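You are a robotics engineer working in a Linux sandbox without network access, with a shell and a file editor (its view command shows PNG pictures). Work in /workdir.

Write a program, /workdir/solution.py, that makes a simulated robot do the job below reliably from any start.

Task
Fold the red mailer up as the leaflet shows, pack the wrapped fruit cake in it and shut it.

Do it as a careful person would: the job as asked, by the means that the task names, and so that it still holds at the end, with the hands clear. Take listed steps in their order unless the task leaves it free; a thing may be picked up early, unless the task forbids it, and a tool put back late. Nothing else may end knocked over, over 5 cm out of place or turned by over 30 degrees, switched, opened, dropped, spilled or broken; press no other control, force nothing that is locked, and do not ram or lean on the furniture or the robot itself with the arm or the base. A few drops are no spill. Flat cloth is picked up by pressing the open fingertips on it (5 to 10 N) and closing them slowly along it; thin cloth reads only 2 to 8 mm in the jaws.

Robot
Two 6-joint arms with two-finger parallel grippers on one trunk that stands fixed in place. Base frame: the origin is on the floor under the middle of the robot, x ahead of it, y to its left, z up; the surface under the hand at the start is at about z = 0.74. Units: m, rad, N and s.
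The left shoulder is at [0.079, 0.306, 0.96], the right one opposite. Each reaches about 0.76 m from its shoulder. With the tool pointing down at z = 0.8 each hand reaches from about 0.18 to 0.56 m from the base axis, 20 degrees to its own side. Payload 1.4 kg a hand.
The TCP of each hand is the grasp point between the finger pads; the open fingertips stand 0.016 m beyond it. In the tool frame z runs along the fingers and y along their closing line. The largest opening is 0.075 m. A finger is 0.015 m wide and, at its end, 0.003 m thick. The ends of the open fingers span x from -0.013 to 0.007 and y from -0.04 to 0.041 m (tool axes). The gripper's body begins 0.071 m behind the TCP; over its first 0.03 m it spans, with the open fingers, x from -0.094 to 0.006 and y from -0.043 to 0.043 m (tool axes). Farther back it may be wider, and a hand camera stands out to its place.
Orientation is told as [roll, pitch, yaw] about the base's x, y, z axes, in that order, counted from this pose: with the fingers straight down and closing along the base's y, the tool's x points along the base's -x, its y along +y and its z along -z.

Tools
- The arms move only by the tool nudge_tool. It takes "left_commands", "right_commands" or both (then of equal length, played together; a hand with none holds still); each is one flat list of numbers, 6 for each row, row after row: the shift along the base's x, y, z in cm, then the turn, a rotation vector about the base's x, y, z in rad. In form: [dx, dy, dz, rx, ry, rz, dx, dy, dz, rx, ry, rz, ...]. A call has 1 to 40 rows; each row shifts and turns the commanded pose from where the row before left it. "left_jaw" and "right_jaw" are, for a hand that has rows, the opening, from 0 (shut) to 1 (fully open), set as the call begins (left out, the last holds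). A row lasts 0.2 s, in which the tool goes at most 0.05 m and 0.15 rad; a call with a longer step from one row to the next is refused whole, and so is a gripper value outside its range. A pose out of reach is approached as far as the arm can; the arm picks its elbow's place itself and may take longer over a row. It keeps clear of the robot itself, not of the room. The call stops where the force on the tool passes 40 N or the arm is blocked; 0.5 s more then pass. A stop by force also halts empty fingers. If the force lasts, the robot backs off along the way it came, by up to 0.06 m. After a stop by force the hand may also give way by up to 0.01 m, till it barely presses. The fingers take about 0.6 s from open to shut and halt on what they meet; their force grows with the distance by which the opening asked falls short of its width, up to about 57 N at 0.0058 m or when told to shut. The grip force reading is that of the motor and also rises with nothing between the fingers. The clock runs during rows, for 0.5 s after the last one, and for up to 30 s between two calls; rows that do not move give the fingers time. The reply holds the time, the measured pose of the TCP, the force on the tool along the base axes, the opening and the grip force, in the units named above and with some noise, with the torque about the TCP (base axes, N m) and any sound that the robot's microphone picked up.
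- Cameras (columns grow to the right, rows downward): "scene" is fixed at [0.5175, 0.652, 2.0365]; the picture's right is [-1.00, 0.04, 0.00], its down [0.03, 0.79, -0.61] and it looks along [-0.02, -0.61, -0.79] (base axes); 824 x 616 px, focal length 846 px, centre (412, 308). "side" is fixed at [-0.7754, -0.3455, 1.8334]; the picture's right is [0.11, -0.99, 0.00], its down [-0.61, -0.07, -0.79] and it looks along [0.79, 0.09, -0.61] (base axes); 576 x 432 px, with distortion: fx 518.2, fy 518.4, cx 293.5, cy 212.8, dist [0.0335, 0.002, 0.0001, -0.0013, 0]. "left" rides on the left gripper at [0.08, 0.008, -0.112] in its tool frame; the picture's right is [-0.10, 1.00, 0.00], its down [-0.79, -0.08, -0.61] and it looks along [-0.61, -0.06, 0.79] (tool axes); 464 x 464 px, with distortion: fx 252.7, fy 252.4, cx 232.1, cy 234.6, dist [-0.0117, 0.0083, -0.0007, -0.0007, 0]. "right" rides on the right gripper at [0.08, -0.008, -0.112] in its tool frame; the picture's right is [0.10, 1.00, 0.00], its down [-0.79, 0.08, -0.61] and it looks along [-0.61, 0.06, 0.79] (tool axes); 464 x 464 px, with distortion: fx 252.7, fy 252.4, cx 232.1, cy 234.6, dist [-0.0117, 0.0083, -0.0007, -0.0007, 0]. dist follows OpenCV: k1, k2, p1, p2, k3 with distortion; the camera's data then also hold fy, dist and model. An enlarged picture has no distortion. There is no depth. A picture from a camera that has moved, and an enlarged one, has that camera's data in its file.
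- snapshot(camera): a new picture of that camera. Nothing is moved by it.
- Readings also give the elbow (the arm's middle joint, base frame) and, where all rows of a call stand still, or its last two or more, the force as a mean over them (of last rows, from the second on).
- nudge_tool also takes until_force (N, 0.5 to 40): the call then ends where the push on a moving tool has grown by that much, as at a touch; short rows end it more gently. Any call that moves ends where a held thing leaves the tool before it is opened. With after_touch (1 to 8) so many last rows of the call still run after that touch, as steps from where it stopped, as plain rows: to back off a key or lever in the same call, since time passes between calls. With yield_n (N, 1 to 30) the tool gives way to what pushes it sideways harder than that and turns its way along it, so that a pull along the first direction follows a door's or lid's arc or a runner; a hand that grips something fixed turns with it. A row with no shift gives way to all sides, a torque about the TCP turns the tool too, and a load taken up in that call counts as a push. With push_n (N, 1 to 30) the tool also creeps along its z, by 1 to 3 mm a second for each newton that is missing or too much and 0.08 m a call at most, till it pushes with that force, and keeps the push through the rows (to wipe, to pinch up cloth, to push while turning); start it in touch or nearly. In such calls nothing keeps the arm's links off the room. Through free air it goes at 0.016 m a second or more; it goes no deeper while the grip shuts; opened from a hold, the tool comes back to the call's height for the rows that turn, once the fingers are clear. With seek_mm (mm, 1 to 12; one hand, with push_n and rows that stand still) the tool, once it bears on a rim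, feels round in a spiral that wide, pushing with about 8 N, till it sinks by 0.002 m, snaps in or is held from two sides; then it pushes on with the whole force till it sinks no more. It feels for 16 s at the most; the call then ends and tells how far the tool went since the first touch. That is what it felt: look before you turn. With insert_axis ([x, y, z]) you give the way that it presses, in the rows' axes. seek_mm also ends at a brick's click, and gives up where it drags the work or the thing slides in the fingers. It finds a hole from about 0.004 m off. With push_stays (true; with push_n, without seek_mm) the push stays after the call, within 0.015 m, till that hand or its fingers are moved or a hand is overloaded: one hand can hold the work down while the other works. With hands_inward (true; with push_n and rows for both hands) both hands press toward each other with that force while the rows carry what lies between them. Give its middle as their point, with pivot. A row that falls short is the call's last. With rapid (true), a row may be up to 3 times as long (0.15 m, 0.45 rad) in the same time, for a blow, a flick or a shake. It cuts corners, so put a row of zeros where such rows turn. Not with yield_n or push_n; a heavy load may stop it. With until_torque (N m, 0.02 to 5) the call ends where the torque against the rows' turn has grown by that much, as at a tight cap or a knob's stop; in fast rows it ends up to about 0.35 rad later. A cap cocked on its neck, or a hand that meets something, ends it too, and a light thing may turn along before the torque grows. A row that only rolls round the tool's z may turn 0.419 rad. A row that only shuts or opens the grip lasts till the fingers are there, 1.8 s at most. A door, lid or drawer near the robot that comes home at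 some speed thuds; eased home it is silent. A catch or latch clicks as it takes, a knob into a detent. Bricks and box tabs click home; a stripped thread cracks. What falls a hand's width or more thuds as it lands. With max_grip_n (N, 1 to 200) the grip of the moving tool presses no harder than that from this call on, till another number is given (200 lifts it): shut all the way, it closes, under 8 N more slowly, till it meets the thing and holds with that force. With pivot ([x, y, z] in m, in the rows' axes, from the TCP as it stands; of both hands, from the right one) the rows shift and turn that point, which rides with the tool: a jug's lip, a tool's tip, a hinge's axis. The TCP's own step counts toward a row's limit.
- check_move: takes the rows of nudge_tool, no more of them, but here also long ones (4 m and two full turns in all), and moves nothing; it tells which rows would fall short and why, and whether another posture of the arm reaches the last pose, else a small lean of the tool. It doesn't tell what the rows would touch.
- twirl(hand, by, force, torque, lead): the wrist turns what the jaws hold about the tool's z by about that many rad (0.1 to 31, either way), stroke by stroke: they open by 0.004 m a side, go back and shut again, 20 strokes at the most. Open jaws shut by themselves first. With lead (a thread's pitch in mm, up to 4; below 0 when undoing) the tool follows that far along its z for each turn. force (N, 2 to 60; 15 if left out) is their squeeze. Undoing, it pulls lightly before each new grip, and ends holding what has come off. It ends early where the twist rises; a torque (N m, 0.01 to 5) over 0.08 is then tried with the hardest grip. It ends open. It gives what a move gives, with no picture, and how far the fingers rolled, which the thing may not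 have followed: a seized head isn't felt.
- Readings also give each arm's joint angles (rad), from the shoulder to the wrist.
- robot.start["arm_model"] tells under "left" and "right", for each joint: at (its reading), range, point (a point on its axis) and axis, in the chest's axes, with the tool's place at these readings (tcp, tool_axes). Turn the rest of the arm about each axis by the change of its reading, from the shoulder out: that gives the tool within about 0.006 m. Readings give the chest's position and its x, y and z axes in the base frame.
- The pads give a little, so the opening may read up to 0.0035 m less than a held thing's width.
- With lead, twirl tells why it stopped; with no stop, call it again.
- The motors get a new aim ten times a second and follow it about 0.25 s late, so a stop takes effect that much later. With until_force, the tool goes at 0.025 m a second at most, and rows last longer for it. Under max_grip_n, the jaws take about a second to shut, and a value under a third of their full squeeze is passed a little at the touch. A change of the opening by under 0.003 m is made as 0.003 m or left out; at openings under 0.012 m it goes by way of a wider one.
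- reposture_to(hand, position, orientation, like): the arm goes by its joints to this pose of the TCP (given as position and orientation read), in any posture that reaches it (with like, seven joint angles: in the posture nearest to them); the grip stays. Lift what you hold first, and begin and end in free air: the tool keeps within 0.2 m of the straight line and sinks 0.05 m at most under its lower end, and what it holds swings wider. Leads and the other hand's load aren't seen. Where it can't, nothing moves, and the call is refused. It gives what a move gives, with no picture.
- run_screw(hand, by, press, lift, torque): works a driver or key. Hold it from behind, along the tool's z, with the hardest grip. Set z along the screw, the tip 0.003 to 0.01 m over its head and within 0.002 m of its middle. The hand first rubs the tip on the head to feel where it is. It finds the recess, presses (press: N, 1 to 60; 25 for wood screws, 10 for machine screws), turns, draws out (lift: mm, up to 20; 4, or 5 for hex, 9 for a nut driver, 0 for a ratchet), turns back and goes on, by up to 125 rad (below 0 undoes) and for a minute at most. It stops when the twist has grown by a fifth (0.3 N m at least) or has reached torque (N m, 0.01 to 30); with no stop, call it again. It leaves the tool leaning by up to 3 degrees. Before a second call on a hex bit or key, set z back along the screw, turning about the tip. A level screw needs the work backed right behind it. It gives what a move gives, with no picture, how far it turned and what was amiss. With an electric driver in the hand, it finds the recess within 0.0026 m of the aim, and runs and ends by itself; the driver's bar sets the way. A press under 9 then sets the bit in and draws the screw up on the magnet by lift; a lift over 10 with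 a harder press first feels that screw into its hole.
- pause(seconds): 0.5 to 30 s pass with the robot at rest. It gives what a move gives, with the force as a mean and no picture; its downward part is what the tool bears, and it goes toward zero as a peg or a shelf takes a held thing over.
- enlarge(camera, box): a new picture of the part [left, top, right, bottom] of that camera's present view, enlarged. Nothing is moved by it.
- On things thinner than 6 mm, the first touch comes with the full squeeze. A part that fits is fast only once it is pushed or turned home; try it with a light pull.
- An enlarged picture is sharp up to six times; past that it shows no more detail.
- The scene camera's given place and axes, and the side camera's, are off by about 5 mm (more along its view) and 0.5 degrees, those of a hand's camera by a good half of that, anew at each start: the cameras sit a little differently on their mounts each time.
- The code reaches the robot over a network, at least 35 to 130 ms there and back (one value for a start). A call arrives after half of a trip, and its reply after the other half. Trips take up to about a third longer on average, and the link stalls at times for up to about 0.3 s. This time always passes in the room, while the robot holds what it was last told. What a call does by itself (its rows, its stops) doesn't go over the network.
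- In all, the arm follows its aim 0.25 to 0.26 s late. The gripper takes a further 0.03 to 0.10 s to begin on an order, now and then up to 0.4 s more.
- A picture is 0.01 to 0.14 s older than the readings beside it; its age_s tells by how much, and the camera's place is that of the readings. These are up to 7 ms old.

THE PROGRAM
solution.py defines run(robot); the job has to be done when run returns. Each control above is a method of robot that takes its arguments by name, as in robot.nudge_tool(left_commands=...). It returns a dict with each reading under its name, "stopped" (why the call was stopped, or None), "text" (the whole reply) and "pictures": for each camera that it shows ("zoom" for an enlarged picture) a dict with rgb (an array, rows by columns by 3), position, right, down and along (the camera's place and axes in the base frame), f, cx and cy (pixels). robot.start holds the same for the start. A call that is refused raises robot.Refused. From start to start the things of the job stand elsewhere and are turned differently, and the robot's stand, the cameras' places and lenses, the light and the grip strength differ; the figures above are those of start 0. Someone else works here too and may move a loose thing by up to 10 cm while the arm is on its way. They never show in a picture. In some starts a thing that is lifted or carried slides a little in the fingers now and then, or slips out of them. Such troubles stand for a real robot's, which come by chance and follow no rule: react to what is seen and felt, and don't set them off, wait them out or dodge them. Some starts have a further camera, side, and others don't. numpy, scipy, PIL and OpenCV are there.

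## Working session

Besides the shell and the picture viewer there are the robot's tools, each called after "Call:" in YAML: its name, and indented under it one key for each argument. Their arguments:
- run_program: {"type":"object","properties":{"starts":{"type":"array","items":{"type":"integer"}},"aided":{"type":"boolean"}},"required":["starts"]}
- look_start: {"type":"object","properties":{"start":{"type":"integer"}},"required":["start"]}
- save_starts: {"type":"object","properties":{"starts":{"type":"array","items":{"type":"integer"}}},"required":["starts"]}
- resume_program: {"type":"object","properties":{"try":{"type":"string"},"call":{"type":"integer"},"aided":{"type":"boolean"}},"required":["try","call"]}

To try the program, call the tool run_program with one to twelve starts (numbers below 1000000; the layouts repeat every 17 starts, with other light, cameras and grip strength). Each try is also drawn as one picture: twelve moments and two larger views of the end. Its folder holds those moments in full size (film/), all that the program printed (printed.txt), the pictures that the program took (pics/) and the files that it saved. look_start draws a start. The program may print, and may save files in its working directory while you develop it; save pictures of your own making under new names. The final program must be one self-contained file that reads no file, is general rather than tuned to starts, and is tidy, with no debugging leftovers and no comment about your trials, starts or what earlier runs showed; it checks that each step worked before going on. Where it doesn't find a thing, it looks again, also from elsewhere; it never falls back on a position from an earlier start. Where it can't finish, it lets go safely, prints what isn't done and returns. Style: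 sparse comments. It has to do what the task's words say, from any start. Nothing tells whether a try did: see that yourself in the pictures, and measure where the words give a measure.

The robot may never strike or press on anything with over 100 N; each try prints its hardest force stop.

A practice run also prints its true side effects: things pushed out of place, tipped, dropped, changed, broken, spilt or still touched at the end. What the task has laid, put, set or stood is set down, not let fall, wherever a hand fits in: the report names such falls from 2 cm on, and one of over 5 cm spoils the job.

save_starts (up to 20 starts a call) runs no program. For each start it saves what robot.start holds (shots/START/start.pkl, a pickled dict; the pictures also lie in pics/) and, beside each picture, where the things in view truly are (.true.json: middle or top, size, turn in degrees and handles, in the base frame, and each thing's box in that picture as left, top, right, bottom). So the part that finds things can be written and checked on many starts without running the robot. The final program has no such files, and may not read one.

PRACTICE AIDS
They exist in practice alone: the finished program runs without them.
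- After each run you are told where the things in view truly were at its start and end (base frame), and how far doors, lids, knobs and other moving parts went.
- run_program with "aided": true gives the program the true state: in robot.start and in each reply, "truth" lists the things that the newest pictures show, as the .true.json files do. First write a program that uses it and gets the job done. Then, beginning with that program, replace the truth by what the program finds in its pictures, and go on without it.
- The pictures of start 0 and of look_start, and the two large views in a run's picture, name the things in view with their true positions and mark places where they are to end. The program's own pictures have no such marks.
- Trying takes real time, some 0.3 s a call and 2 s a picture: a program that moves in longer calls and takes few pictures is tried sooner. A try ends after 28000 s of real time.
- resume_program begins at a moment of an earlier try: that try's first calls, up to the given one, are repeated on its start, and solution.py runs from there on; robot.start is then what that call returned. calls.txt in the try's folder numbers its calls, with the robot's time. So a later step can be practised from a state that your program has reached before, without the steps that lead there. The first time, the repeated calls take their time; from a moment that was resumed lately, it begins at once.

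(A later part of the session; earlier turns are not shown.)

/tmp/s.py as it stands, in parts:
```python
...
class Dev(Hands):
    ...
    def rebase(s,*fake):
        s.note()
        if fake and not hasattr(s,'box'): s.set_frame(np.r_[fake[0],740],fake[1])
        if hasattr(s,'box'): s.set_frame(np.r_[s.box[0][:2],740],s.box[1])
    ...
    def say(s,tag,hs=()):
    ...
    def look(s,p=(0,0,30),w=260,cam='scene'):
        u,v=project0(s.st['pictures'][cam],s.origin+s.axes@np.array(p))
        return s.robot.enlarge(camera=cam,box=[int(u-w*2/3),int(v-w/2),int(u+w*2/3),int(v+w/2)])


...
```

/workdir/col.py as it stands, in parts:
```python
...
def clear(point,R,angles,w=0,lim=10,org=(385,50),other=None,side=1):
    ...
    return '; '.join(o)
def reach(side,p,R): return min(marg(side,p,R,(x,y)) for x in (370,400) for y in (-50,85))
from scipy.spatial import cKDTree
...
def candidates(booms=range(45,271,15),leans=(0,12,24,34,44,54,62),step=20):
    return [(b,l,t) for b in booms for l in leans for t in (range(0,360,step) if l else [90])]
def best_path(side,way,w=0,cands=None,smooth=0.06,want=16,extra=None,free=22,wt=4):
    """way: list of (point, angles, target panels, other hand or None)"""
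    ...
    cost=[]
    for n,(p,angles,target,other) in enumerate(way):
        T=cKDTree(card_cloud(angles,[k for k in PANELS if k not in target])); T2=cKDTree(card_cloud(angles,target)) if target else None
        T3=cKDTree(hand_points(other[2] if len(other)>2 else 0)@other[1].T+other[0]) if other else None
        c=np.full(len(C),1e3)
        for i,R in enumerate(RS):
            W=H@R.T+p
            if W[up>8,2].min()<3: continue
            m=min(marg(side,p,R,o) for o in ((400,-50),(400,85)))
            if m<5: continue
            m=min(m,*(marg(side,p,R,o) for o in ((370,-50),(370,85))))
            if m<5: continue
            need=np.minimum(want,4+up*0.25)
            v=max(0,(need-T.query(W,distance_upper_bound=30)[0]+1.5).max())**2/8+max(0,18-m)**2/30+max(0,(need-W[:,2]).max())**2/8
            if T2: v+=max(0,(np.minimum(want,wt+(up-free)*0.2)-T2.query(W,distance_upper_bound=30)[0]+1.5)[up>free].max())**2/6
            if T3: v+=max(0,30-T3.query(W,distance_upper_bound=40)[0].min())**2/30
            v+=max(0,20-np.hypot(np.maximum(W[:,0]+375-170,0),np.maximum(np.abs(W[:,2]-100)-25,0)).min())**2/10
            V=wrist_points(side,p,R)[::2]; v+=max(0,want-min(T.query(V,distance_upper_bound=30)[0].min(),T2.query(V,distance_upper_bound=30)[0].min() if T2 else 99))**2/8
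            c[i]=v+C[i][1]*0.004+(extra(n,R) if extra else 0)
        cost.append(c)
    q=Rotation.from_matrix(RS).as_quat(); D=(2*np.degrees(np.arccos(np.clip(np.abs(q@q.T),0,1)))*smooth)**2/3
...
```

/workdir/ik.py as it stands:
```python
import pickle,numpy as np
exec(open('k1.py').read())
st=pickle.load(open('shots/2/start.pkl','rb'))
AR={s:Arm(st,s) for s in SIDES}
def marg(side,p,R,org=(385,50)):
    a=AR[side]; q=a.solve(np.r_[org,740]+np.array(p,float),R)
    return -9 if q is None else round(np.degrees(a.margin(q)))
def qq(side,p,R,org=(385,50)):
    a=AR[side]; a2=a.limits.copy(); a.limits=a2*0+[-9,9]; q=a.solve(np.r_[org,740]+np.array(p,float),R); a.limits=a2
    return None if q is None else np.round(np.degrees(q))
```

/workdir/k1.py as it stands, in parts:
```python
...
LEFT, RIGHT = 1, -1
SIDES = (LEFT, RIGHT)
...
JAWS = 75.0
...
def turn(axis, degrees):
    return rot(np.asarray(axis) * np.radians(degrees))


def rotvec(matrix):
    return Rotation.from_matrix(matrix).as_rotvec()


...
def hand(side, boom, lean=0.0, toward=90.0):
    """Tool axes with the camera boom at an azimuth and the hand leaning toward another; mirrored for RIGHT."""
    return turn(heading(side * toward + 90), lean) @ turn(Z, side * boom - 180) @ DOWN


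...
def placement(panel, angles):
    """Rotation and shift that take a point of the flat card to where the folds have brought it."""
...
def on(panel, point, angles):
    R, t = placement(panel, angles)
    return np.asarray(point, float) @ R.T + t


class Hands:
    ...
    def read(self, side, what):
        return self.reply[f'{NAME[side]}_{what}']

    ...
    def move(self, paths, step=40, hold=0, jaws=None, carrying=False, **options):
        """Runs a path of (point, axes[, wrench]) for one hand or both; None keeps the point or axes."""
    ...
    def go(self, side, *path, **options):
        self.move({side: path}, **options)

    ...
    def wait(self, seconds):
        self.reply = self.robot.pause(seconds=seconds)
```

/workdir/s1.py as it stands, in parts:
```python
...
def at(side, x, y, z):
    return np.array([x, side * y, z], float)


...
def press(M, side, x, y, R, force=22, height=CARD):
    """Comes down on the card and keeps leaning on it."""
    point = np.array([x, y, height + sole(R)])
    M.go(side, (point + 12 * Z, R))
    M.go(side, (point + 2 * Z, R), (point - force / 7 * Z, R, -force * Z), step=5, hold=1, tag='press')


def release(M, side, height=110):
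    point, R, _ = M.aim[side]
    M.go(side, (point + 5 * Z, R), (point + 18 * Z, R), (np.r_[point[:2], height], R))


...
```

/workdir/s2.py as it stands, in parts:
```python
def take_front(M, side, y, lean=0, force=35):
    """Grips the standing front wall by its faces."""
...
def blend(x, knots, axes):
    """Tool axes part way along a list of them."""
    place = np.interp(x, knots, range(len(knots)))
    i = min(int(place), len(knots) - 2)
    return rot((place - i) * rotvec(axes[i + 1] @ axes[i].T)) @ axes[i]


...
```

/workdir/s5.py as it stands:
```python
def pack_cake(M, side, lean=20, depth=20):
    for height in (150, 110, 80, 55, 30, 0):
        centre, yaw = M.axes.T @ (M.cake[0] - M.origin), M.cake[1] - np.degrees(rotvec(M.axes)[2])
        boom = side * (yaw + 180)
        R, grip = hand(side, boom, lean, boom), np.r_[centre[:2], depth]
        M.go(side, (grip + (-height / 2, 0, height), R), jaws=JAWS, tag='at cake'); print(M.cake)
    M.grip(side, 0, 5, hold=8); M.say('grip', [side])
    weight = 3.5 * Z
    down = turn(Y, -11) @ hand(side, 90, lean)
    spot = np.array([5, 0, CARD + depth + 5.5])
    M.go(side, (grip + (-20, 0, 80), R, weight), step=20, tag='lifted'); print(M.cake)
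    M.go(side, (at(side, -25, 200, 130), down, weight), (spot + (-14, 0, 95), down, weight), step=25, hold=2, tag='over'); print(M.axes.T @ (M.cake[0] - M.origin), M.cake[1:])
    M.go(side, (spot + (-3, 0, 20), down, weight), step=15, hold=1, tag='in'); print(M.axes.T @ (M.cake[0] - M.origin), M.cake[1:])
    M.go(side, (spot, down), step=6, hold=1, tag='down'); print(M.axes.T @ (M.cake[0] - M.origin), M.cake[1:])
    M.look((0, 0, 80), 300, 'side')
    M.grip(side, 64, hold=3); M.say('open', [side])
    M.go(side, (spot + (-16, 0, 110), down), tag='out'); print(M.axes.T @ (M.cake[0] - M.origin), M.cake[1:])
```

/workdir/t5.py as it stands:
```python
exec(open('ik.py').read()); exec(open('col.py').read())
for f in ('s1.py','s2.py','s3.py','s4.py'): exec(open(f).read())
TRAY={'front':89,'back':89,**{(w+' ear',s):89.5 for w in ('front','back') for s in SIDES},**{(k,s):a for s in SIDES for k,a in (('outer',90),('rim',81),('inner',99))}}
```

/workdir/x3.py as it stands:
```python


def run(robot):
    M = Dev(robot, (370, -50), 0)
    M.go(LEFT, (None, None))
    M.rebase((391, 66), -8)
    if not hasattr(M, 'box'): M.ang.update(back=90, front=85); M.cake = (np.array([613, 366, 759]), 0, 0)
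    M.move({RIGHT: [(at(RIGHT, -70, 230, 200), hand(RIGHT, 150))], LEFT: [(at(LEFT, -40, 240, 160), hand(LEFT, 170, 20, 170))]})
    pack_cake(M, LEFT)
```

Call:
resume_program:
  try: "054_start2"
  call: 159
  aided: true

```text
start 2: the program crashed; ended at 388 s after 8 calls; force stops 1, the hardest at 40 N; side effects: fruit cake is still touched; picture: runs/056_start2/film.png
truly, at the start (base frame, m): red mailer middle [0.37, -0.065, 0.741], turned -117.0 degrees; wrapped fruit cake middle [0.632, 0.167, 0.759], turned 20.0 degrees; red mailer inside top [0.374, -0.066, 0.743], turned -117.0 degrees; red mailer left front ear middle [0.35, 0.095, 0.741], turned to -0.0 degrees (shut 90.0, open 0.0); red mailer right outer wall middle [0.306, -0.189, 0.741], turned to 0.0 degrees (shut 90.0, open 0.0); red mailer right front ear middle [0.228, -0.14, 0.741], turned to -0.0 degrees (shut 90.0, open 0.0); red mailer right wall top middle [0.29, -0.22, 0.741], turned to 0.0 degrees (shut 90.0, open 0.0); red mailer front wall middle [0.288, -0.022, 0.741], turned to 0.0 degrees (shut 90.0, open 0.0); red mailer right inner wall middle [0.275, -0.25, 0.741], turned to 0.0 degrees (shut 90.0, open 0.0); red mailer right back ear middle [0.391, -0.224, 0.741], turned to 0.0 degrees (shut 90.0, open 0.0); red mailer left outer wall middle [0.435, 0.06, 0.741], turned to 0.0 degrees (shut 90.0, open 0.0); red mailer left wall top middle [0.451, 0.091, 0.741], turned to 0.0 degrees (shut 90.0, open 0.0); red mailer back wall middle [0.453, -0.107, 0.741], turned to -0.0 degrees (shut 90.0, open 0.0); red mailer left inner wall middle [0.466, 0.121, 0.741], turned to 0.0 degrees (shut 90.0, open 0.0); red mailer right lid wing middle [0.48, -0.256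, 0.741], turned to 0.0 degrees (shut 90.0, open 0.0); red mailer lid middle [0.534, -0.149, 0.741], turned to -0.0 degrees (shut 90.0, open 0.0)
truly, at the end (base frame, m): red mailer middle [0.391, 0.073, 0.741], turned -99.0 degrees; wrapped fruit cake middle [0.582, 0.31, 0.759], turned -1.0 degrees; red mailer inside top [0.395, 0.072, 0.743], turned -99.0 degrees; red mailer left lid wing middle [0.472, 0.182, 0.865], turned to 0.1 degrees (shut 90.0, open 0.0); red mailer right lid wing middle [0.433, -0.056, 0.865], turned to 0.5 degrees (shut 90.0, open 0.0); red mailer right wall top middle [0.374, -0.031, 0.805], turned to 81.7 degrees (shut 90.0, open 0.0); red mailer left outer wall middle [0.408, 0.18, 0.773], turned to 89.6 degrees (shut 90.0, open 0.0); red mailer left wall top middle [0.408, 0.177, 0.805], turned to 80.5 degrees (shut 90.0, open 0.0); red mailer left inner wall middle [0.407, 0.173, 0.775], turned to 98.7 degrees (shut 90.0, open 0.0); red mailer right outer wall middle [0.374, -0.034, 0.773], turned to 89.6 degrees (shut 90.0, open 0.0); red mailer right inner wall middle [0.375, -0.027, 0.774], turned to 97.5 degrees (shut 90.0, open 0.0); red mailer tuck flap middle [0.453, 0.063, 0.952], turned to 1.1 degrees (shut 90.0, open 0.0); red mailer lid middle [0.453, 0.063, 0.864], turned to 0.4 degrees (shut 90.0, open 0.0); red mailer back wall middle [0.452, 0.063, 0.773], turned to 89.2 degrees (shut 90.0, open 0.0); red mailer front wall middle [0.33, 0.083, 0.773], turned to 90.6 degrees (shut 90.0, open 0.0); egg box middle [0.834, 0.509, 0.895], turned -135.0 degrees
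truly, parts that move: red mailer left front ear turns from 90 (shut) to 0 (open) degrees: -0 at the start, -0 to -0 on the way, -0 at the end; red mailer right outer wall turns from 90 (shut) to 0 (open) degrees: 0 at the start, 0 to 89.6 on the way, 89.6 at the end; red mailer right front ear turns from 90 (shut) to 0 (open) degrees: -0 at the start, -0 to 89.6 on the way, 89.6 at the end; red mailer right wall top turns from 90 (shut) to 0 (open) degrees: 0 at the start, 0 to 81.7 on the way, 81.7 at the end; red mailer front wall turns from 90 (shut) to 0 (open) degrees: 0 at the start, 0 to 90.6 on the way, 90.6 at the end; red mailer right inner wall turns from 90 (shut) to 0 (open) degrees: 0 at the start, 0 to 97.5 on the way, 97.5 at the end; red mailer right back ear turns from 90 (shut) to 0 (open) degrees: 0 at the start, 0 to 0 on the way, 0 at the end; red mailer left outer wall turns from 90 (shut) to 0 (open) degrees: 0 at the start, 0 to 89.6 on the way, 89.6 at the end
at cake l[97 322 172] e[-1 -2 2] F[2 1 0] w74.6/0 box[0 0 1] 0/0 Rr=82 Rfe=90 Lr=80 Ri=98 Ro=90 Li=99 fr=91 Lo=90 ba=89
(array([613., 366., 759.]), 0.0, 0)
at cake l[117 321 133] e[-1 -3 3] F[-2 -1 -1] w74.6/0
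(array([613., 366., 759.]), 0.0, 0)
at cake l[132 322 102] e[-1 -2 2] F[-4 -1 2] w74.6/0
(array([613., 366., 759.]), 0.0, 0)
at cake l[147 320 79] e[1 -4 4] F[0 0 -1] w74.6/0
(array([590., 325., 759.]), -1.0, 0)
at cake l[142 278 50] e[-1 -2 0] F[1 0 0] w74.6/0
(array([582., 310., 759.]), -1.0, 0)
TROUBLE at cake stopped in row 1 (left hand): the force on the tool passed its limit at 40 N (the readings are from after the stop); the commanded pose is now the measured one l[146 270 38] e[0 0 0] F[2 0 0] w74.6/0
Traceback (most recent call last):
  File "solution.py", line 583, in run
    pack_cake(M, LEFT)
    ~~~~~~~~~^^^^^^^^^
  File "solution.py", line 563, in pack_cake
    M.go(side, (grip + (-height / 2, 0, height), R), jaws=JAWS, tag='at cake'); print(M.cake)
    ~~~~^^^^^^^^^^^^^^^^^^^^^^^^^^^^^^^^^^^^^^^^^^^^^^^^^^^^^^^^^^^^^^^^^^^^^^
  File "solution.py", line 244, in go
    self.move({side: path}, **options)
    ~~~~~~~~~^^^^^^^^^^^^^^^^^^^^^^^^^
  File "solution.py", line 285, in move
    try: Hands.move(s,paths,**k)
         ~~~~~~~~~~^^^^^^^^^^^^^
  File "solution.py", line 241, in move
    raise Trouble(self.reply['stopped'] or 'an arm fell short of its aim')
<run_path>.Trouble: stopped in row 1 (left hand): the force on the tool passed its limit at 40 N (the readings are from after the stop); the commanded pose is now the measured one
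```

```bash
cd /workdir
python3 - <<'E'
s=open('s5.py').read()
i=s.index("    for height in"); j=s.index("    M.grip(side, 0, 5")
s=s[:i]+'''    for height in (110, 45, 45, 45, 45, 0):
        centre, yaw = M.axes.T @ (M.cake[0] - M.origin), M.cake[1] - np.degrees(rotvec(M.axes)[2])
        boom = side * (yaw + 180)
        R, grip = hand(side, boom, lean, boom), np.r_[centre[:2], depth]
        M.go(side, (grip + (-height / 3, 0, height), R), jaws=JAWS, step=20); print(M.cake)
'''+s[j:]
open('s5.py','w').write(s)
E
sh b.sh s1.py s2.py s3.py s4.py s5.py x3.py; python3 fake.py 2 | tail -3
```

```text
open l[5 0 29] e[0 0 0] F[0 0 1] w65.0/0
out l[-11 0 138] e[0 0 0] F[0 0 1] w65.0/0
[178.08758097 327.97684904  19.        ] (0, 0)
```

Call:
resume_program:
  try: "054_start2"
  call: 159
  aided: true

```text
start 2: the program ran to its end; ended at 408 s after 16 calls; force stops 0; side effects: none; picture: runs/057_start2/film.png
truly, at the start (base frame, m): red mailer middle [0.37, -0.065, 0.741], turned -117.0 degrees; wrapped fruit cake middle [0.632, 0.167, 0.759], turned 20.0 degrees; red mailer inside top [0.374, -0.066, 0.743], turned -117.0 degrees; red mailer left front ear middle [0.35, 0.095, 0.741], turned to -0.0 degrees (shut 90.0, open 0.0); red mailer right outer wall middle [0.306, -0.189, 0.741], turned to 0.0 degrees (shut 90.0, open 0.0); red mailer right front ear middle [0.228, -0.14, 0.741], turned to -0.0 degrees (shut 90.0, open 0.0); red mailer right wall top middle [0.29, -0.22, 0.741], turned to 0.0 degrees (shut 90.0, open 0.0); red mailer front wall middle [0.288, -0.022, 0.741], turned to 0.0 degrees (shut 90.0, open 0.0); red mailer right inner wall middle [0.275, -0.25, 0.741], turned to 0.0 degrees (shut 90.0, open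 0.0); red mailer right back ear middle [0.391, -0.224, 0.741], turned to 0.0 degrees (shut 90.0, open 0.0); red mailer left outer wall middle [0.435, 0.06, 0.741], turned to 0.0 degrees (shut 90.0, open 0.0); red mailer left wall top middle [0.451, 0.091, 0.741], turned to 0.0 degrees (shut 90.0, open 0.0); red mailer back wall middle [0.453, -0.107, 0.741], turned to -0.0 degrees (shut 90.0, open 0.0); red mailer left inner wall middle [0.466, 0.121, 0.741], turned to 0.0 degrees (shut 90.0, open 0.0); red mailer right lid wing middle [0.48, -0.256, 0.741], turned to 0.0 degrees (shut 90.0, open 0.0); red mailer lid middle [0.534, -0.149, 0.741], turned to -0.0 degrees (shut 90.0, open 0.0)
truly, at the end (base frame, m): red mailer middle [0.391, 0.073, 0.741], turned -99.0 degrees; wrapped fruit cake middle [0.394, 0.072, 0.762], turned -99.0 degrees; red mailer inside top [0.395, 0.072, 0.743], turned -99.0 degrees; red mailer lid middle [0.453, 0.063, 0.864], turned to 0.3 degrees (shut 90.0, open 0.0); red mailer tuck flap middle [0.453, 0.063, 0.952], turned to 1.1 degrees (shut 90.0, open 0.0); red mailer front wall middle [0.33, 0.083, 0.773], turned to 90.6 degrees (shut 90.0, open 0.0); red mailer left wall top middle [0.408, 0.177, 0.805], turned to 80.5 degrees (shut 90.0, open 0.0); red mailer left lid wing middle [0.472, 0.182, 0.865], turned to 0.1 degrees (shut 90.0, open 0.0); red mailer back wall middle [0.452, 0.063, 0.773], turned to 89.2 degrees (shut 90.0, open 0.0); red mailer right wall top middle [0.374, -0.031, 0.805], turned to 81.7 degrees (shut 90.0, open 0.0); red mailer right lid wing middle [0.433, -0.056, 0.865], turned to 0.5 degrees (shut 90.0, open 0.0); red mailer left inner wall middle [0.407, 0.173, 0.775], turned to 98.7 degrees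 (shut 90.0, open 0.0); red mailer left outer wall middle [0.408, 0.18, 0.773], turned to 89.6 degrees (shut 90.0, open 0.0); red mailer right inner wall middle [0.375, -0.027, 0.774], turned to 97.5 degrees (shut 90.0, open 0.0); red mailer left back ear middle [0.442, 0.171, 0.772], turned to 89.5 degrees (shut 90.0, open 0.0); red mailer right outer wall middle [0.373, -0.034, 0.773], turned to 89.6 degrees (shut 90.0, open 0.0)
truly, parts that move: red mailer left front ear turns from 90 (shut) to 0 (open) degrees: -0 at the start, -0 to -0 on the way, -0 at the end; red mailer right outer wall turns from 90 (shut) to 0 (open) degrees: 0 at the start, 0 to 89.6 on the way, 89.6 at the end; red mailer right front ear turns from 90 (shut) to 0 (open) degrees: -0 at the start, -0 to 89.6 on the way, 89.6 at the end; red mailer right wall top turns from 90 (shut) to 0 (open) degrees: 0 at the start, 0 to 81.7 on the way, 81.7 at the end; red mailer front wall turns from 90 (shut) to 0 (open) degrees: 0 at the start, 0 to 90.6 on the way, 90.6 at the end; red mailer right inner wall turns from 90 (shut) to 0 (open) degrees: 0 at the start, 0 to 97.5 on the way, 97.5 at the end; red mailer right back ear turns from 90 (shut) to 0 (open) degrees: 0 at the start, 0 to 0 on the way, 0 at the end; red mailer left outer wall turns from 90 (shut) to 0 (open) degrees: 0 at the start, 0 to 89.6 on the way, 89.6 at the end
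(array([613., 366., 759.]), 0.0, 0)
(array([586., 317., 759.]), -1.0, 0)
(array([582., 310., 759.]), -1.0, 0)
(array([582., 310., 759.]), -1.0, 0)
(array([582., 310., 759.]), -1.0, 0)
(array([582., 310., 759.]), -1.0, 0)
grip l[150 262 22] e[-2 -2 2] F[0 0 0] w55.0/8 box[0 0 1] 0/0 Rr=82 Rfe=90 Lr=80 Ri=98 Ro=90 Li=99 fr=91 Lo=90 ba=89
lifted l[131 262 102] e[-1 -2 2] F[3 1 -2] w55.0/8
(array([563., 314., 838.]), -1.0, 0)
over l[-11 -2 126] e[-2 -2 3] F[-1 0 -3] w55.0/9
[ -9.72044894  -2.55203299 124.        ] (-99.0, 12)
in l[-1 -1 51] e[-3 -1 2] F[-1 -1 -3] w55.0/8
[ 0.31286893 -1.97537668 48.        ] (-99.0, 12)
down l[-1 1 29] e[-6 1 0] F[-2 1 3] w55.0/8
[ 1.14412281 -0.83125388 27.        ] (-99.0, 10)
open l[2 0 29] e[-3 0 1] F[-1 0 1] w64.0/0
out l[-12 -1 139] e[-1 -1 1] F[0 0 -1] w64.0/0
[ 3.11949949 -0.51838495 22.        ] (-99.0, 0)
```

```bash
cd /workdir
cat > t6.py <<'E'
exec(open('t5.py').read())
s=LEFT
o=(np.array([-61.5,-s*45,28.]),hand(-s,90,25),2)
print(clear(*o[:2],TRAY,2,lim=25,side=-s),reach(-s,*o[:2]))
for xl in (180,200):
  way=[]
  for a in (0,30,60,90,120,150):
    A={**TRAY,('wing',s):a,'lid':8*np.cos(np.radians(a))}
    way.append((on(('wing',s),(xl,s*138,-4),A),A,[('wing',s)],o))
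  best_path(s,way,free=8,wt=2)
E
time python3 t6.py
```

```text
floor 22@0-0; front 0@0-42 44
[ 61. 138. 120.] (240, 24, 80) cost 0.1 reach 21 L wing 0@0-30
[ 41. 135. 118.] (240, 24, 80) cost 0.1 reach 25 L wing 0@0-9
[ 27. 122. 118.] (240, 24, 80) cost 0.1 reach 28 L wing 0@0-3
[ 22. 102. 121.] (240, 24, 100) cost 0.1 reach 33 L wing 0@0-6
[ 29.  81. 123.] (240, 24, 120) cost 0.1 reach 28 L wing 0@0-3
[ 45.  63. 123.] (240, 34, 120) cost 0.1 reach 27 lid 11@27-30; L wing 1@0-0
[ 59. 138. 140.] (240, 24, 80) cost 0.1 reach 18 L wing 0@0-18
[ 39. 135. 138.] (240, 24, 80) cost 0.1 reach 22 L wing 0@0-9
[ 26. 122. 138.] (240, 24, 80) cost 0.1 reach 24 L wing 0@0-3
[ 23. 102. 141.] (240, 24, 100) cost 0.1 reach 33 L wing 0@0-6
[ 31.  81. 143.] (240, 24, 120) cost 0.1 reach 28 L wing 0@0-3
[ 48.  63. 143.] (240, 34, 120) cost 0.1 reach 27 lid 11@27-30; L wing 1@0-0
real	0m24.365s
user	0m24.452s
sys	0m0.163s
```

```bash
cd /workdir && cat > s6.py <<'E'


def on_wing(M, side, angle, moment=1.0):
    """A fingertip on the outside of a lid wing, bending it to this angle."""
    wing = ('wing', side)
    angles = {**M.ang, wing: angle, 'lid': 8 * moment * np.cos(np.radians(angle))}
    R = blend(angle, [40, 150], [hand(side, 236, 24, 78), hand(side, 238, 32, 122)])
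    return on(wing, (182, side * 137, -4), angles), R, moment * 3.5 * placement(wing, angles)[0][:, 2]


def fold_wing(M, side, top=152):
    grip, held = take_front(M, -side, 45, 25)
    M.go(-side, (grip, held, -8 * Z), tag='holding')
    start, R, _ = on_wing(M, side, 0, 0)
    M.go(side, (at(side, 0, 200, 170), R), (at(side, 78, 180, 135), R), (start + 10 * X, R), jaws=0, tag='at wing')
    for a0, a1 in ((0, 60), (75, top)):
        M.go(side, *[on_wing(M, side, a, min(1, a / 12)) for a in np.linspace(a0, a1, 6)], tag='wing')
    M.wait(8); M.say('held', SIDES)
    path = [on_wing(M, side, a, np.interp(a, [85, top], [0, 1])) for a in np.linspace(top - 10, 70, 6)]
    point, R, _ = path[-1]
    M.go(side, *path, (at(side, -20, 190, 150), R), tag='off')
    M.go(-side, (grip, held))
    M.grip(-side, 26)
    M.go(-side, (grip - 75 * held[:, 2], held), tag='let go')
E
cat > x3.py <<'E'


def run(robot):
    M = Dev(robot, (370, -50), 0)
    M.rebase((391, 66), -8)
    if not hasattr(M, 'box'): M.ang.update(back=90, front=89)
    M.go(LEFT, (at(LEFT, -30, 190, 170), hand(LEFT, 180, 24, 120)))
    fold_wing(M, LEFT)
    M.move({RIGHT: [(at(RIGHT, -50, 190, 170), hand(RIGHT, 180, 24, 120))], LEFT: [(at(LEFT, -70, 150, 130), hand(LEFT, 120, 25))]})
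    M.rebase()
    fold_wing(M, RIGHT)
E
sh b.sh s1.py s2.py s3.py s4.py s5.py s6.py x3.py; python3 fake.py 2 | tail -3
```

```text
gripped r[-62 -45 25] e[0 0 0] F[0 0 -1] w65.0/0 ba=90 fr=89
holding r[-66 -54 18] e[-4 -9 -7] F[0 0 -1] w65.0/0
TROUBLE at wing the left hand cannot reach [ 78. 180. 135.] l[-30 190 170] e[0 0 0] F[0 0 1] w75.0/0Traceback (most recent call last):
  File "/workdir/fake.py", line 27, in <module>
    runpy.run_path('/workdir/solution.py')['run'](Fake(int(sys.argv[1]) if sys.argv[1:] else 2))
    ~~~~~~~~~~~~~~~~~~~~~~~~~~~~~~~~~~~~~~~~~~~~~^^^^^^^^^^^^^^^^^^^^^^^^^^^^^^^^^^^^^^^^^^^^^^^
  File "/workdir/solution.py", line 606, in run
    fold_wing(M, LEFT)
    ~~~~~~~~~^^^^^^^^^
  File "/workdir/solution.py", line 589, in fold_wing
    M.go(side, (at(side, 0, 200, 170), R), (at(side, 78, 180, 135), R), (start + 10 * X, R), jaws=0, tag='at wing')
    ~~~~^^^^^^^^^^^^^^^^^^^^^^^^^^^^^^^^^^^^^^^^^^^^^^^^^^^^^^^^^^^^^^^^^^^^^^^^^^^^^^^^^^^^^^^^^^^^^^^^^^^^^^^^^^^
  File "/workdir/solution.py", line 244, in go
    self.move({side: path}, **options)
    ~~~~~~~~~^^^^^^^^^^^^^^^^^^^^^^^^^
  File "/workdir/solution.py", line 285, in move
    try: Hands.move(s,paths,**k)
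         ~~~~~~~~~~^^^^^^^^^^^^^
  File "/workdir/solution.py", line 226, in move
    plans = {s: self.rows(s, path, step) for s, path in paths.items()}
                ~~~~~~~~~^^^^^^^^^^^^^^^
  File "/workdir/solution.py", line 214, in rows
    for f, q in self.postures(side, (p0, R0), (p, R), count):
                ~~~~~~~~~~~~~^^^^^^^^^^^^^^^^^^^^^^^^^^^^^^^
  File "/workdir/solution.py", line 201, in postures
    raise Trouble(f'the {NAME[side]} hand cannot reach {np.round(p)}')
<run_path>.Trouble: the left hand cannot reach [ 78. 180. 135.]
```

```bash
cd /workdir && cat >> ik.py <<'E'
def qp(side,p,R,org=(385,50),psi=0):
    T=turn(Z,psi); return qq(side,T@np.array(p,float),T@R,org)
def mp(side,p,R,org=(385,50),psi=0):
    T=turn(Z,psi); return marg(side,T@np.array(p,float),T@R,org)
POSES=[((x,y),psi) for x in (378,402) for y in (-50,85) for psi in (-10,8)]
def worst(side,p,R): return min(mp(side,p,R,o,psi) for o,psi in POSES)
E
cat > t6.py <<'E'
exec(open('t5.py').read())
print(np.degrees(AR[LEFT].limits).round())
for b,l,t in ((236,24,78),(215,24,90),(215,34,100),(200,44,100),(200,54,100),(190,60,100)):
  for p in ((78,180,135),(68,137,122)):
    print((b,l,t),p,qp(LEFT,p,hand(LEFT,b,l,t),(402,85),-10),worst(LEFT,p,hand(LEFT,b,l,t)),worst(RIGHT,at(RIGHT,*p),hand(RIGHT,b,l,t)))
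E
python3 t6.py
```

```text
[[-148.  173.]
 [ -88.  118.]
 [   2.  175.]
 [ -88.   88.]
 [   2.  178.]
 [-118.  118.]]
(236, 24, 78) (78, 180, 135) None -9 -9
(236, 24, 78) (68, 137, 122) [-1. 61. 44. 85. 68. 43.] 3 9
(215, 24, 90) (78, 180, 135) [-4. 67. 27. 92. 67. 19.] -9 6
(215, 24, 90) (68, 137, 122) [ 0. 56. 51. 77. 66. 24.] 11 16
(215, 34, 100) (78, 180, 135) [-8. 60. 44. 81. 56. 16.] 7 16
(215, 34, 100) (68, 137, 122) [-3. 52. 62. 68. 56. 21.] 20 27
(200, 44, 100) (78, 180, 135) [-9. 65. 38. 86. 47. -3.] 2 15
(200, 44, 100) (68, 137, 122) [-5. 55. 60. 70. 46.  3.] 18 28
(200, 54, 100) (78, 180, 135) [-12.  72.  30.  93.  38.  -9.] -9 12
(200, 54, 100) (68, 137, 122) [-7. 59. 58. 73. 37. -2.] 15 28
(190, 60, 100) (78, 180, 135) None -9 9
(190, 60, 100) (68, 137, 122) [ -8.  62.  55.  76.  31. -15.] 12 27
```

```bash
cd /workdir && python3 - <<'E'
s=open('col.py').read()
s=s.replace("""            m=min(marg(side,p,R,o) for o in ((400,-50),(400,85)))
            if m<5: continue
            m=min(m,*(marg(side,p,R,o) for o in ((370,-50),(370,85))))
            if m<5: continue
""","""            m=99
            for o,psi in POSES[::-1]:
                m=min(m,mp(side,p,R,o,psi))
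                if m<5: break
            if m<5: continue
""").replace("def reach(side,p,R): return min(marg(side,p,R,(x,y)) for x in (370,400) for y in (-50,85))","def reach(side,p,R): return worst(side,p,R)")
open('col.py','w').write(s)
E
cat > t6.py <<'E'
exec(open('t5.py').read())
s=LEFT
o=(np.array([-61.5,-s*45,28.]),hand(-s,90,25),2)
way=[(np.array([75,165,120.]),TRAY,[],o)]
for a in (0,30,60,90,120,150):
    A={**TRAY,('wing',s):a,'lid':8*np.cos(np.radians(a))*(a>0)}
    way.append((on(('wing',s),(180,s*139,-5),A),A,[('wing',s)],o))
best_path(s,way,free=16,wt=1,cands=candidates(step=10,booms=range(150,271,10)))
E
time python3 t6.py
```

```text
[ 75. 165. 120.] (240, 44, 130) cost 0.2 reach 32 L wing 12@0-0
[ 70. 139. 120.] (240, 44, 130) cost 0.3 reach 28 L wing 0@0-27
[ 41. 137. 118.] (240, 44, 120) cost 0.2 reach 27 L wing 0@0-15
[ 26. 123. 118.] (240, 34, 120) cost 0.1 reach 25 L wing 0@0-3
[ 21. 103. 121.] (240, 34, 120) cost 0.1 reach 22 L wing 0@0-3
[ 28.  81. 123.] (240, 34, 120) cost 0.1 reach 19 L wing 0@0-0
[ 44.  63. 123.] (240, 34, 120) cost 0.1 reach 18 lid 12@27-33; L wing 2@0-0
real	0m18.382s
user	0m18.490s
sys	0m0.210s
```

```bash
cd /workdir && python3 - <<'E'
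s=open('s6.py').read()
s=s.replace("blend(angle, [40, 150], [hand(side, 236, 24, 78), hand(side, 238, 32, 122)])","blend(angle, [0, 70], [hand(side, 228, 42, 122), hand(side, 232, 34, 122)])")
s=s.replace("(182, side * 137, -4)","(180, side * 139, -5)").replace("(at(side, 0, 200, 170), R), (at(side, 78, 180, 135), R), (start + 10 * X, R)","(at(side, 10, 190, 140), R), (at(side, 78, 172, 122), R), (start + 11 * X, R)")
open('s6.py','w').write(s)
E
sh b.sh s1.py s2.py s3.py s4.py s5.py s6.py x3.py; python3 fake.py 2 | tail -3
```

```text
held l[-67 50 21] e[-5 5 -4] F[0 0 1] w65.0/0 r[52 -60 127] e[9 2 4] F[0 0 -1] w0.0/0
off r[-20 -190 150] e[0 0 0] F[0 0 -1] w0.0/0
let go l[-63 77 93] e[0 0 0] F[0 0 1] w65.0/0
```

Call:
resume_program:
  try: "057_start2"
  call: 175
  aided: true

```text
start 2: the program ran to its end; ended at 471 s after 26 calls; force stops 0; side effects: none; picture: runs/058_start2/film.png
truly, at the start (base frame, m): red mailer middle [0.37, -0.065, 0.741], turned -117.0 degrees; wrapped fruit cake middle [0.632, 0.167, 0.759], turned 20.0 degrees; red mailer inside top [0.374, -0.066, 0.743], turned -117.0 degrees; red mailer left front ear middle [0.35, 0.095, 0.741], turned to -0.0 degrees (shut 90.0, open 0.0); red mailer right outer wall middle [0.306, -0.189, 0.741], turned to 0.0 degrees (shut 90.0, open 0.0); red mailer right front ear middle [0.228, -0.14, 0.741], turned to -0.0 degrees (shut 90.0, open 0.0); red mailer right wall top middle [0.29, -0.22, 0.741], turned to 0.0 degrees (shut 90.0, open 0.0); red mailer front wall middle [0.288, -0.022, 0.741], turned to 0.0 degrees (shut 90.0, open 0.0); red mailer right inner wall middle [0.275, -0.25, 0.741], turned to 0.0 degrees (shut 90.0, open 0.0); red mailer right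 back ear middle [0.391, -0.224, 0.741], turned to 0.0 degrees (shut 90.0, open 0.0); red mailer left outer wall middle [0.435, 0.06, 0.741], turned to 0.0 degrees (shut 90.0, open 0.0); red mailer left wall top middle [0.451, 0.091, 0.741], turned to 0.0 degrees (shut 90.0, open 0.0); red mailer back wall middle [0.453, -0.107, 0.741], turned to -0.0 degrees (shut 90.0, open 0.0); red mailer left inner wall middle [0.466, 0.121, 0.741], turned to 0.0 degrees (shut 90.0, open 0.0); red mailer right lid wing middle [0.48, -0.256, 0.741], turned to 0.0 degrees (shut 90.0, open 0.0); red mailer lid middle [0.534, -0.149, 0.741], turned to -0.0 degrees (shut 90.0, open 0.0)
truly, at the end (base frame, m): red mailer middle [0.389, 0.073, 0.741], turned -100.0 degrees; wrapped fruit cake middle [0.392, 0.072, 0.762], turned -99.0 degrees; red mailer inside top [0.393, 0.072, 0.743], turned -100.0 degrees; red mailer left wall top middle [0.407, 0.176, 0.805], turned to 80.6 degrees (shut 90.0, open 0.0); red mailer left inner wall middle [0.407, 0.173, 0.775], turned to 98.7 degrees (shut 90.0, open 0.0); red mailer left outer wall middle [0.408, 0.18, 0.773], turned to 89.6 degrees (shut 90.0, open 0.0); red mailer left lid wing middle [0.447, 0.162, 0.866], turned to 88.0 degrees (shut 90.0, open 0.0); red mailer front wall middle [0.329, 0.083, 0.773], turned to 90.9 degrees (shut 90.0, open 0.0); red mailer right lid wing middle [0.414, -0.029, 0.866], turned to 92.2 degrees (shut 90.0, open 0.0); red mailer right wall top middle [0.372, -0.031, 0.805], turned to 82.1 degrees (shut 90.0, open 0.0); red mailer lid middle [0.453, 0.062, 0.864], turned to -1.3 degrees (shut 90.0, open 0.0); red mailer right outer wall middle [0.371, -0.034, 0.773], turned to 89.6 degrees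 (shut 90.0, open 0.0); red mailer right inner wall middle [0.372, -0.027, 0.774], turned to 97.2 degrees (shut 90.0, open 0.0); red mailer back wall middle [0.45, 0.062, 0.773], turned to 89.2 degrees (shut 90.0, open 0.0); red mailer tuck flap middle [0.456, 0.061, 0.952], turned to 0.4 degrees (shut 90.0, open 0.0); leaflet middle [0.263, -0.553, 0.873], turned -125.0 degrees
truly, parts that move: red mailer left front ear turns from 90 (shut) to 0 (open) degrees: -0 at the start, -0 to -0 on the way, -0 at the end; red mailer right outer wall turns from 90 (shut) to 0 (open) degrees: 0 at the start, 0 to 89.6 on the way, 89.6 at the end; red mailer right front ear turns from 90 (shut) to 0 (open) degrees: -0 at the start, -0 to 89.6 on the way, 89.6 at the end; red mailer right wall top turns from 90 (shut) to 0 (open) degrees: 0 at the start, 0 to 82.1 on the way, 82.1 at the end; red mailer front wall turns from 90 (shut) to 0 (open) degrees: 0 at the start, 0 to 91.1 on the way, 90.9 at the end; red mailer right inner wall turns from 90 (shut) to 0 (open) degrees: 0 at the start, 0 to 97.5 on the way, 97.2 at the end; red mailer right back ear turns from 90 (shut) to 0 (open) degrees: 0 at the start, 0 to 0 on the way, 0 at the end; red mailer left outer wall turns from 90 (shut) to 0 (open) degrees: 0 at the start, 0 to 89.6 on the way, 89.6 at the end
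gripped r[-61 -45 25] e[0 0 -1] F[0 -1 0] w2.2/34 box[-1 0 2] 0/0 fr=91 Lr=80 ba=89 Rr=82 Li=99 Lo=90 Ri=98 Rfe=90 Ro=90
holding r[-60 -46 24] e[1 -1 -2] F[-1 -4 7] w2.2/34 box[-1 0 1] 0/0
at wing l[80 139 121] e[0 0 1] F[3 1 -2] w0.0/43
wing l[27 121 121] e[2 -2 3] F[4 2 0] w0.0/42 box[-2 1 1] 1/0 li=5 Lw=49 ba=91
wing l[43 62 125] e[2 0 2] F[-4 1 0] w0.0/43 li=-4 Lw=148 ba=88
held l[43 62 125] e[3 0 3] F[-2 2 0] w0.0/43 r[-61 -46 23] e[0 -1 -2] F[-1 -1 8] w2.2/35 box[-1 1 1] 0/0
off l[-21 188 149] e[-1 -2 -1] F[1 1 0] w0.0/43 li=-2 Lw=88
let go r[-60 -76 90] e[1 1 -4] F[0 0 0] w26.2/0
gripped l[-62 42 26] e[-1 -3 0] F[-1 0 0] w2.2/34 box[1 -1 2] 0/0
holding l[-63 44 24] e[-2 -1 -1] F[-2 1 7] w2.2/35 box[1 -1 1] 0/0
at wing r[81 -139 120] e[1 0 0] F[0 -2 0] w0.0/40 li=1 Rw=4
wing r[24 -120 119] e[0 3 1] F[1 -2 -1] w0.0/40 box[-1 -1 1] -1/0 li=5 ba=91 Rw=66
wing r[46 -65 122] e[6 -2 0] F[-3 -2 0] w0.0/40 li=-3 ba=89 Rw=155
held l[-63 44 25] e[-2 -1 -1] F[-1 1 8] w2.2/34 r[47 -64 121] e[6 -2 -1] F[-2 -2 0] w0.0/40
off r[-19 -190 149] e[1 0 -1] F[0 1 -1] w0.0/40 Rw=92
let go l[-61 77 94] e[-1 0 1] F[0 0 -1] w26.2/0
```

```bash
cd /workdir
cat > t6.py <<'E'
exec(open('t5.py').read())
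s=LEFT
W={**TRAY,('wing',1):90,('wing',-1):90}
way=[(np.array([0,-107,69.]),{**W,'lid':a},[('rim',-1),('outer',-1),('inner',-1),('front ear',-1),('back ear',-1)],None) for a in (0,30,60,90)]
C=best_path(RIGHT,way,free=8,wt=1,smooth=1)
o=(np.array([0,-107,69.]),hand(RIGHT,*C[0]),0)
way=[]
for l,x in ((0,225),(25,232),(50,270),(70,284),(88,284)):
    A={**W,'lid':l}; way.append((on('lid',(x,45,-5),A),A,['lid','flap'],o))
for l,f in ((88,32),(85,62),(80,80),(70,92),(62,100),(62,110),(68,106)):
    A={**W,'lid':l,'flap':f}; way.append((on('flap',(284,35,-4),A),A,['flap'],o))
best_path(s,way,free=12,wt=1)
E
time python3 t6.py
```

```text
[   0. -107.   69.] (180, 34, 100) cost 0.1 reach 46 R outer 2@0-0; R rim 1@0-0; R inner 5@0-0
[   0. -107.   69.] (180, 34, 100) cost 0.1 reach 46 R outer 2@0-0; R rim 1@0-0; R inner 5@0-0; R wing 8@0-3
[   0. -107.   69.] (180, 34, 100) cost 0.1 reach 46 R outer 2@0-0; R rim 1@0-0; R inner 5@0-0; R wing 6@0-0
[   0. -107.   69.] (180, 34, 100) cost 0.1 reach 46 lid 8@0-0; R outer 2@0-0; R rim 1@0-0; R inner 5@0-0; R wing 8@0-0
[ 71.  45. 165.] (90, 54, 180) cost 0.2 reach 41 lid 0@3-12; flap 5@18-18
[ 25.  45. 165.] (90, 54, 180) cost 0.5 reach 33 lid 0@3-12; flap 0@15-45
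[-43.  45. 165.] (90, 44, 180) cost 0.2 reach 32 flap 0@21-27
[-84.  45. 128.] (90, 34, 180) cost 0.1 reach 30 flap 3@0-0
[-96.  45.  79.] (90, 24, 180) cost 0.1 reach 31 flap 4@0-0
[-94.  35.  56.] (90, 12, 180) cost 0.0 reach 41 flap 3@0-0
[-83.  35.  47.] (90, 12, 180) cost 0.0 reach 42 flap 2@0-0
[-74.  35.  52.] (90, 12, 180) cost 0.0 reach 41 front 7@0-12; flap 1@0-0
[-67.  35.  71.] (90, 12, 180) cost 0.0 reach 38 front 7@0-0; flap 1@0-0
[-60.  35.  86.] (90, 12, 180) cost 0.0 reach 34 lid 14@33-39; flap 1@0-0
[-53.  35.  83.] (90, 12, 180) cost 0.0 reach 35 lid 7@36-39; flap 1@0-3
[-57.  35.  72.] (90, 12, 180) cost 0.0 reach 37 front 7@0-0; lid 6@36-42; flap 1@0-3
real	0m24.919s
user	0m25.089s
sys	0m0.176s
```

```bash
cd /workdir && cat > s7.py <<'E'


def hold_rim(M, side):
    R = hand(side, 180, 34, 100)
    M.go(side, (at(side, -20, 150, 130), R), (at(side, 0, 112, 90), R), jaws=0, max_grip_n=200)
    press(M, side, 0, side * 106, R, 15, 66.5)


def on_lid(side, angle, moment=1.0):
    """A fingertip on the outside of the lid, on its way out to the tuck flap."""
    angles = {'back': 90, 'lid': angle}
    place = at(side, *(np.interp(angle, [25, 80], ends) for ends in ([222, 284], [62, 35])), np.interp(angle, [0, 25], [-15, -4]))
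    R = blend(angle, [20, 65, 88], [hand(side, 160, 50, 112), hand(side, 110, 25, 140), hand(side, 90, 14, 180)])
    return on('lid', place, angles), R, moment * 260 / (place[0] - 124.6) * placement('lid', angles)[0][:, 2]


def on_flap(side, lid, flap, drag):
    angles = {'back': 90, 'lid': lid, 'flap': flap}
    along, _, normal = placement('flap', angles)[0].T
    return on('flap', at(side, 284, 35, -4), angles), hand(side, 90, 14, 180), 5.5 * normal + drag * along


def shut(M, side):
    hold_rim(M, -side)
    start, R, _ = on_lid(side, 0, 0)
    M.go(side, (at(side, 0, 200, 170), R), (at(side, 88, 150, 180), R), (start + 12 * X, R), jaws=0, tag='behind')
    for a0, a1 in ((0, 30), (38, 62), (68, 88)):
        M.go(side, *[on_lid(side, a, min(1, a / 10)) for a in np.linspace(a0, a1, 5)], step=25, tag='lid')
    for way in (((88, 15, 0), (88, 32, 0), (85, 62, 0)), ((80, 80, -2), (70, 92, -2)), ((61, 100, -1), (60, 110, 0)), ((64, 109, 1), (69, 106, 2))):
        M.go(side, *[on_flap(side, *w) for w in way], step=10, hold=1, tag='flap')
    M.look((0, 0, 60), 300, 'side')
    R = hand(side, 90, 14, 180)
    M.go(side, (at(side, -70, 35, 80), R), (at(side, -70, 35, 135), R), tag='off')
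    M.go(side, (at(side, -38, 20, 135), R), (at(side, -45, 20, 72), R, -2 * Z), step=10, tag='down')
    release(M, -side, 130)
    M.go(side, (at(side, -48, 20, 68), R, -8 * Z), step=5, tag='shut')
    M.wait(10)
    M.go(side, (at(side, -48, 20, 72), R), (at(side, -48, 20, 85), R), step=2, tag='eased')
    M.go(side, (at(side, -70, 60, 160), R), tag='up')
    M.wait(10); M.say('end')
E
cat > x3.py <<'E'


def run(robot):
    M = Dev(robot, (370, -50), 0)
    M.rebase((391, 66), -8)
    if not hasattr(M, 'box'): M.ang.update(back=90, front=89)
    M.go(LEFT, (at(LEFT, -40, 190, 170), hand(LEFT, 140, 30, 110)))
    shut(M, LEFT)
E
sh b.sh s1.py s2.py s3.py s4.py s5.py s6.py s7.py x3.py; python3 fake.py 2 | tail -3; tail -1 runs/058_start2/calls.txt
```

```text
eased l[-48 20 85] e[0 0 0] F[0 0 1] w0.0/0
up l[-70 60 160] e[0 0 0] F[0 0 1] w0.0/0
end
201 470.6 s nudge_tool
```

Call:
resume_program:
  try: "058_start2"
  call: 201
  aided: true

```text
start 2: the program crashed; ended at 489 s after 9 calls; force stops 1, the hardest at 46 N; side effects: cake box lid is still touched; picture: runs/059_start2/film.png
truly, at the start (base frame, m): red mailer middle [0.37, -0.065, 0.741], turned -117.0 degrees; wrapped fruit cake middle [0.632, 0.167, 0.759], turned 20.0 degrees; red mailer inside top [0.374, -0.066, 0.743], turned -117.0 degrees; red mailer left front ear middle [0.35, 0.095, 0.741], turned to -0.0 degrees (shut 90.0, open 0.0); red mailer right outer wall middle [0.306, -0.189, 0.741], turned to 0.0 degrees (shut 90.0, open 0.0); red mailer right front ear middle [0.228, -0.14, 0.741], turned to -0.0 degrees (shut 90.0, open 0.0); red mailer right wall top middle [0.29, -0.22, 0.741], turned to 0.0 degrees (shut 90.0, open 0.0); red mailer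 front wall middle [0.288, -0.022, 0.741], turned to 0.0 degrees (shut 90.0, open 0.0); red mailer right inner wall middle [0.275, -0.25, 0.741], turned to 0.0 degrees (shut 90.0, open 0.0); red mailer right back ear middle [0.391, -0.224, 0.741], turned to 0.0 degrees (shut 90.0, open 0.0); red mailer left outer wall middle [0.435, 0.06, 0.741], turned to 0.0 degrees (shut 90.0, open 0.0); red mailer left wall top middle [0.451, 0.091, 0.741], turned to 0.0 degrees (shut 90.0, open 0.0); red mailer back wall middle [0.453, -0.107, 0.741], turned to -0.0 degrees (shut 90.0, open 0.0); red mailer left inner wall middle [0.466, 0.121, 0.741], turned to 0.0 degrees (shut 90.0, open 0.0); red mailer right lid wing middle [0.48, -0.256, 0.741], turned to 0.0 degrees (shut 90.0, open 0.0); red mailer lid middle [0.534, -0.149, 0.741], turned to -0.0 degrees (shut 90.0, open 0.0)
truly, at the end (base frame, m): red mailer middle [0.349, 0.08, 0.741], turned -79.0 degrees; wrapped fruit cake middle [0.352, 0.08, 0.762], turned -78.0 degrees; red mailer inside top [0.353, 0.081, 0.743], turned -79.0 degrees; red mailer right wall top middle [0.37, -0.023, 0.805], turned to 82.3 degrees (shut 90.0, open 0.0); red mailer right outer wall middle [0.37, -0.027, 0.773], turned to 89.6 degrees (shut 90.0, open 0.0); red mailer right lid wing middle [0.367, -0.015, 0.782], turned to 92.0 degrees (shut 90.0, open 0.0); red mailer right inner wall middle [0.369, -0.02, 0.774], turned to 97.0 degrees (shut 90.0, open 0.0); red mailer right front ear middle [0.337, -0.03, 0.771], turned to 89.6 degrees (shut 90.0, open 0.0); red mailer lid middle [0.35, 0.08, 0.805], turned to 88.6 degrees (shut 90.0, open 0.0); red mailer left wall top middle [0.328, 0.183, 0.805], turned to 80.7 degrees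 (shut 90.0, open 0.0); red mailer left lid wing middle [0.329, 0.175, 0.782], turned to 89.0 degrees (shut 90.0, open 0.0); red mailer tuck flap middle [0.264, 0.063, 0.807], turned to -1.6 degrees (shut 90.0, open 0.0); red mailer front wall middle [0.289, 0.068, 0.773], turned to 90.9 degrees (shut 90.0, open 0.0); red mailer left inner wall middle [0.329, 0.179, 0.775], turned to 98.6 degrees (shut 90.0, open 0.0); red mailer left outer wall middle [0.328, 0.186, 0.773], turned to 89.6 degrees (shut 90.0, open 0.0); red mailer back wall middle [0.409, 0.092, 0.773], turned to 90.8 degrees (shut 90.0, open 0.0)
truly, parts that move: red mailer left front ear turns from 90 (shut) to 0 (open) degrees: -0 at the start, -0 to -0 on the way, -0 at the end; red mailer right outer wall turns from 90 (shut) to 0 (open) degrees: 0 at the start, 0 to 90.4 on the way, 89.6 at the end; red mailer right front ear turns from 90 (shut) to 0 (open) degrees: -0 at the start, -0 to 89.6 on the way, 89.6 at the end; red mailer right wall top turns from 90 (shut) to 0 (open) degrees: 0 at the start, 0 to 82.3 on the way, 82.3 at the end; red mailer front wall turns from 90 (shut) to 0 (open) degrees: 0 at the start, 0 to 91.1 on the way, 90.9 at the end; red mailer right inner wall turns from 90 (shut) to 0 (open) degrees: 0 at the start, 0 to 97.5 on the way, 97 at the end; red mailer right back ear turns from 90 (shut) to 0 (open) degrees: 0 at the start, 0 to 0 on the way, 0 at the end; red mailer left outer wall turns from 90 (shut) to 0 (open) degrees: 0 at the start, 0 to 89.6 on the way, 89.6 at the end
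press r[-2 -112 61] e[-2 -6 -5] F[0 -2 14] w0.0/40 box[0 0 1] -0/0 Lr=81 Li=99 Lo=90 Lw=88 fr=91 Rw=92 Rr=82 Ro=90 Ri=97 ba=89
behind l[92 60 160] e[2 -2 -2] F[2 1 -1] w0.0/40
lid l[16 63 152] e[2 3 -4] F[3 3 0] w0.0/40 box[-11 2 3] 6/1 li=21 ba=91 fl=2
lid l[-51 43 137] e[7 -1 2] F[3 0 2] w0.0/40 box[-40 -1 1] 21/0 li=36
lid l[-90 30 77] e[7 -5 1] F[1 0 2] w0.0/40 box[-43 0 1] 22/0 li=80
TROUBLE flap stopped in row 6 (left hand): the force on the tool passed its limit at 46 N (the readings are from after the stop); the commanded pose is now the measured one l[-86 33 65] e[0 0 0] F[-1 -2 5] w0.0/0 box[-41 0 1] 21/0 li=89 fl=-2
Traceback (most recent call last):
  File "solution.py", line 646, in run
    shut(M, LEFT)
    ~~~~^^^^^^^^^
  File "solution.py", line 628, in shut
    M.go(side, *[on_flap(side, *w) for w in way], step=10, hold=1, tag='flap')
    ~~~~^^^^^^^^^^^^^^^^^^^^^^^^^^^^^^^^^^^^^^^^^^^^^^^^^^^^^^^^^^^^^^^^^^^^^^
  File "solution.py", line 244, in go
    self.move({side: path}, **options)
    ~~~~~~~~~^^^^^^^^^^^^^^^^^^^^^^^^^
  File "solution.py", line 285, in move
    try: Hands.move(s,paths,**k)
         ~~~~~~~~~~^^^^^^^^^^^^^
  File "solution.py", line 241, in move
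    raise Trouble(self.reply['stopped'] or 'an arm fell short of its aim')
<run_path>.Trouble: stopped in row 6 (left hand): the force on the tool passed its limit at 46 N (the readings are from after the stop); the commanded pose is now the measured one
```

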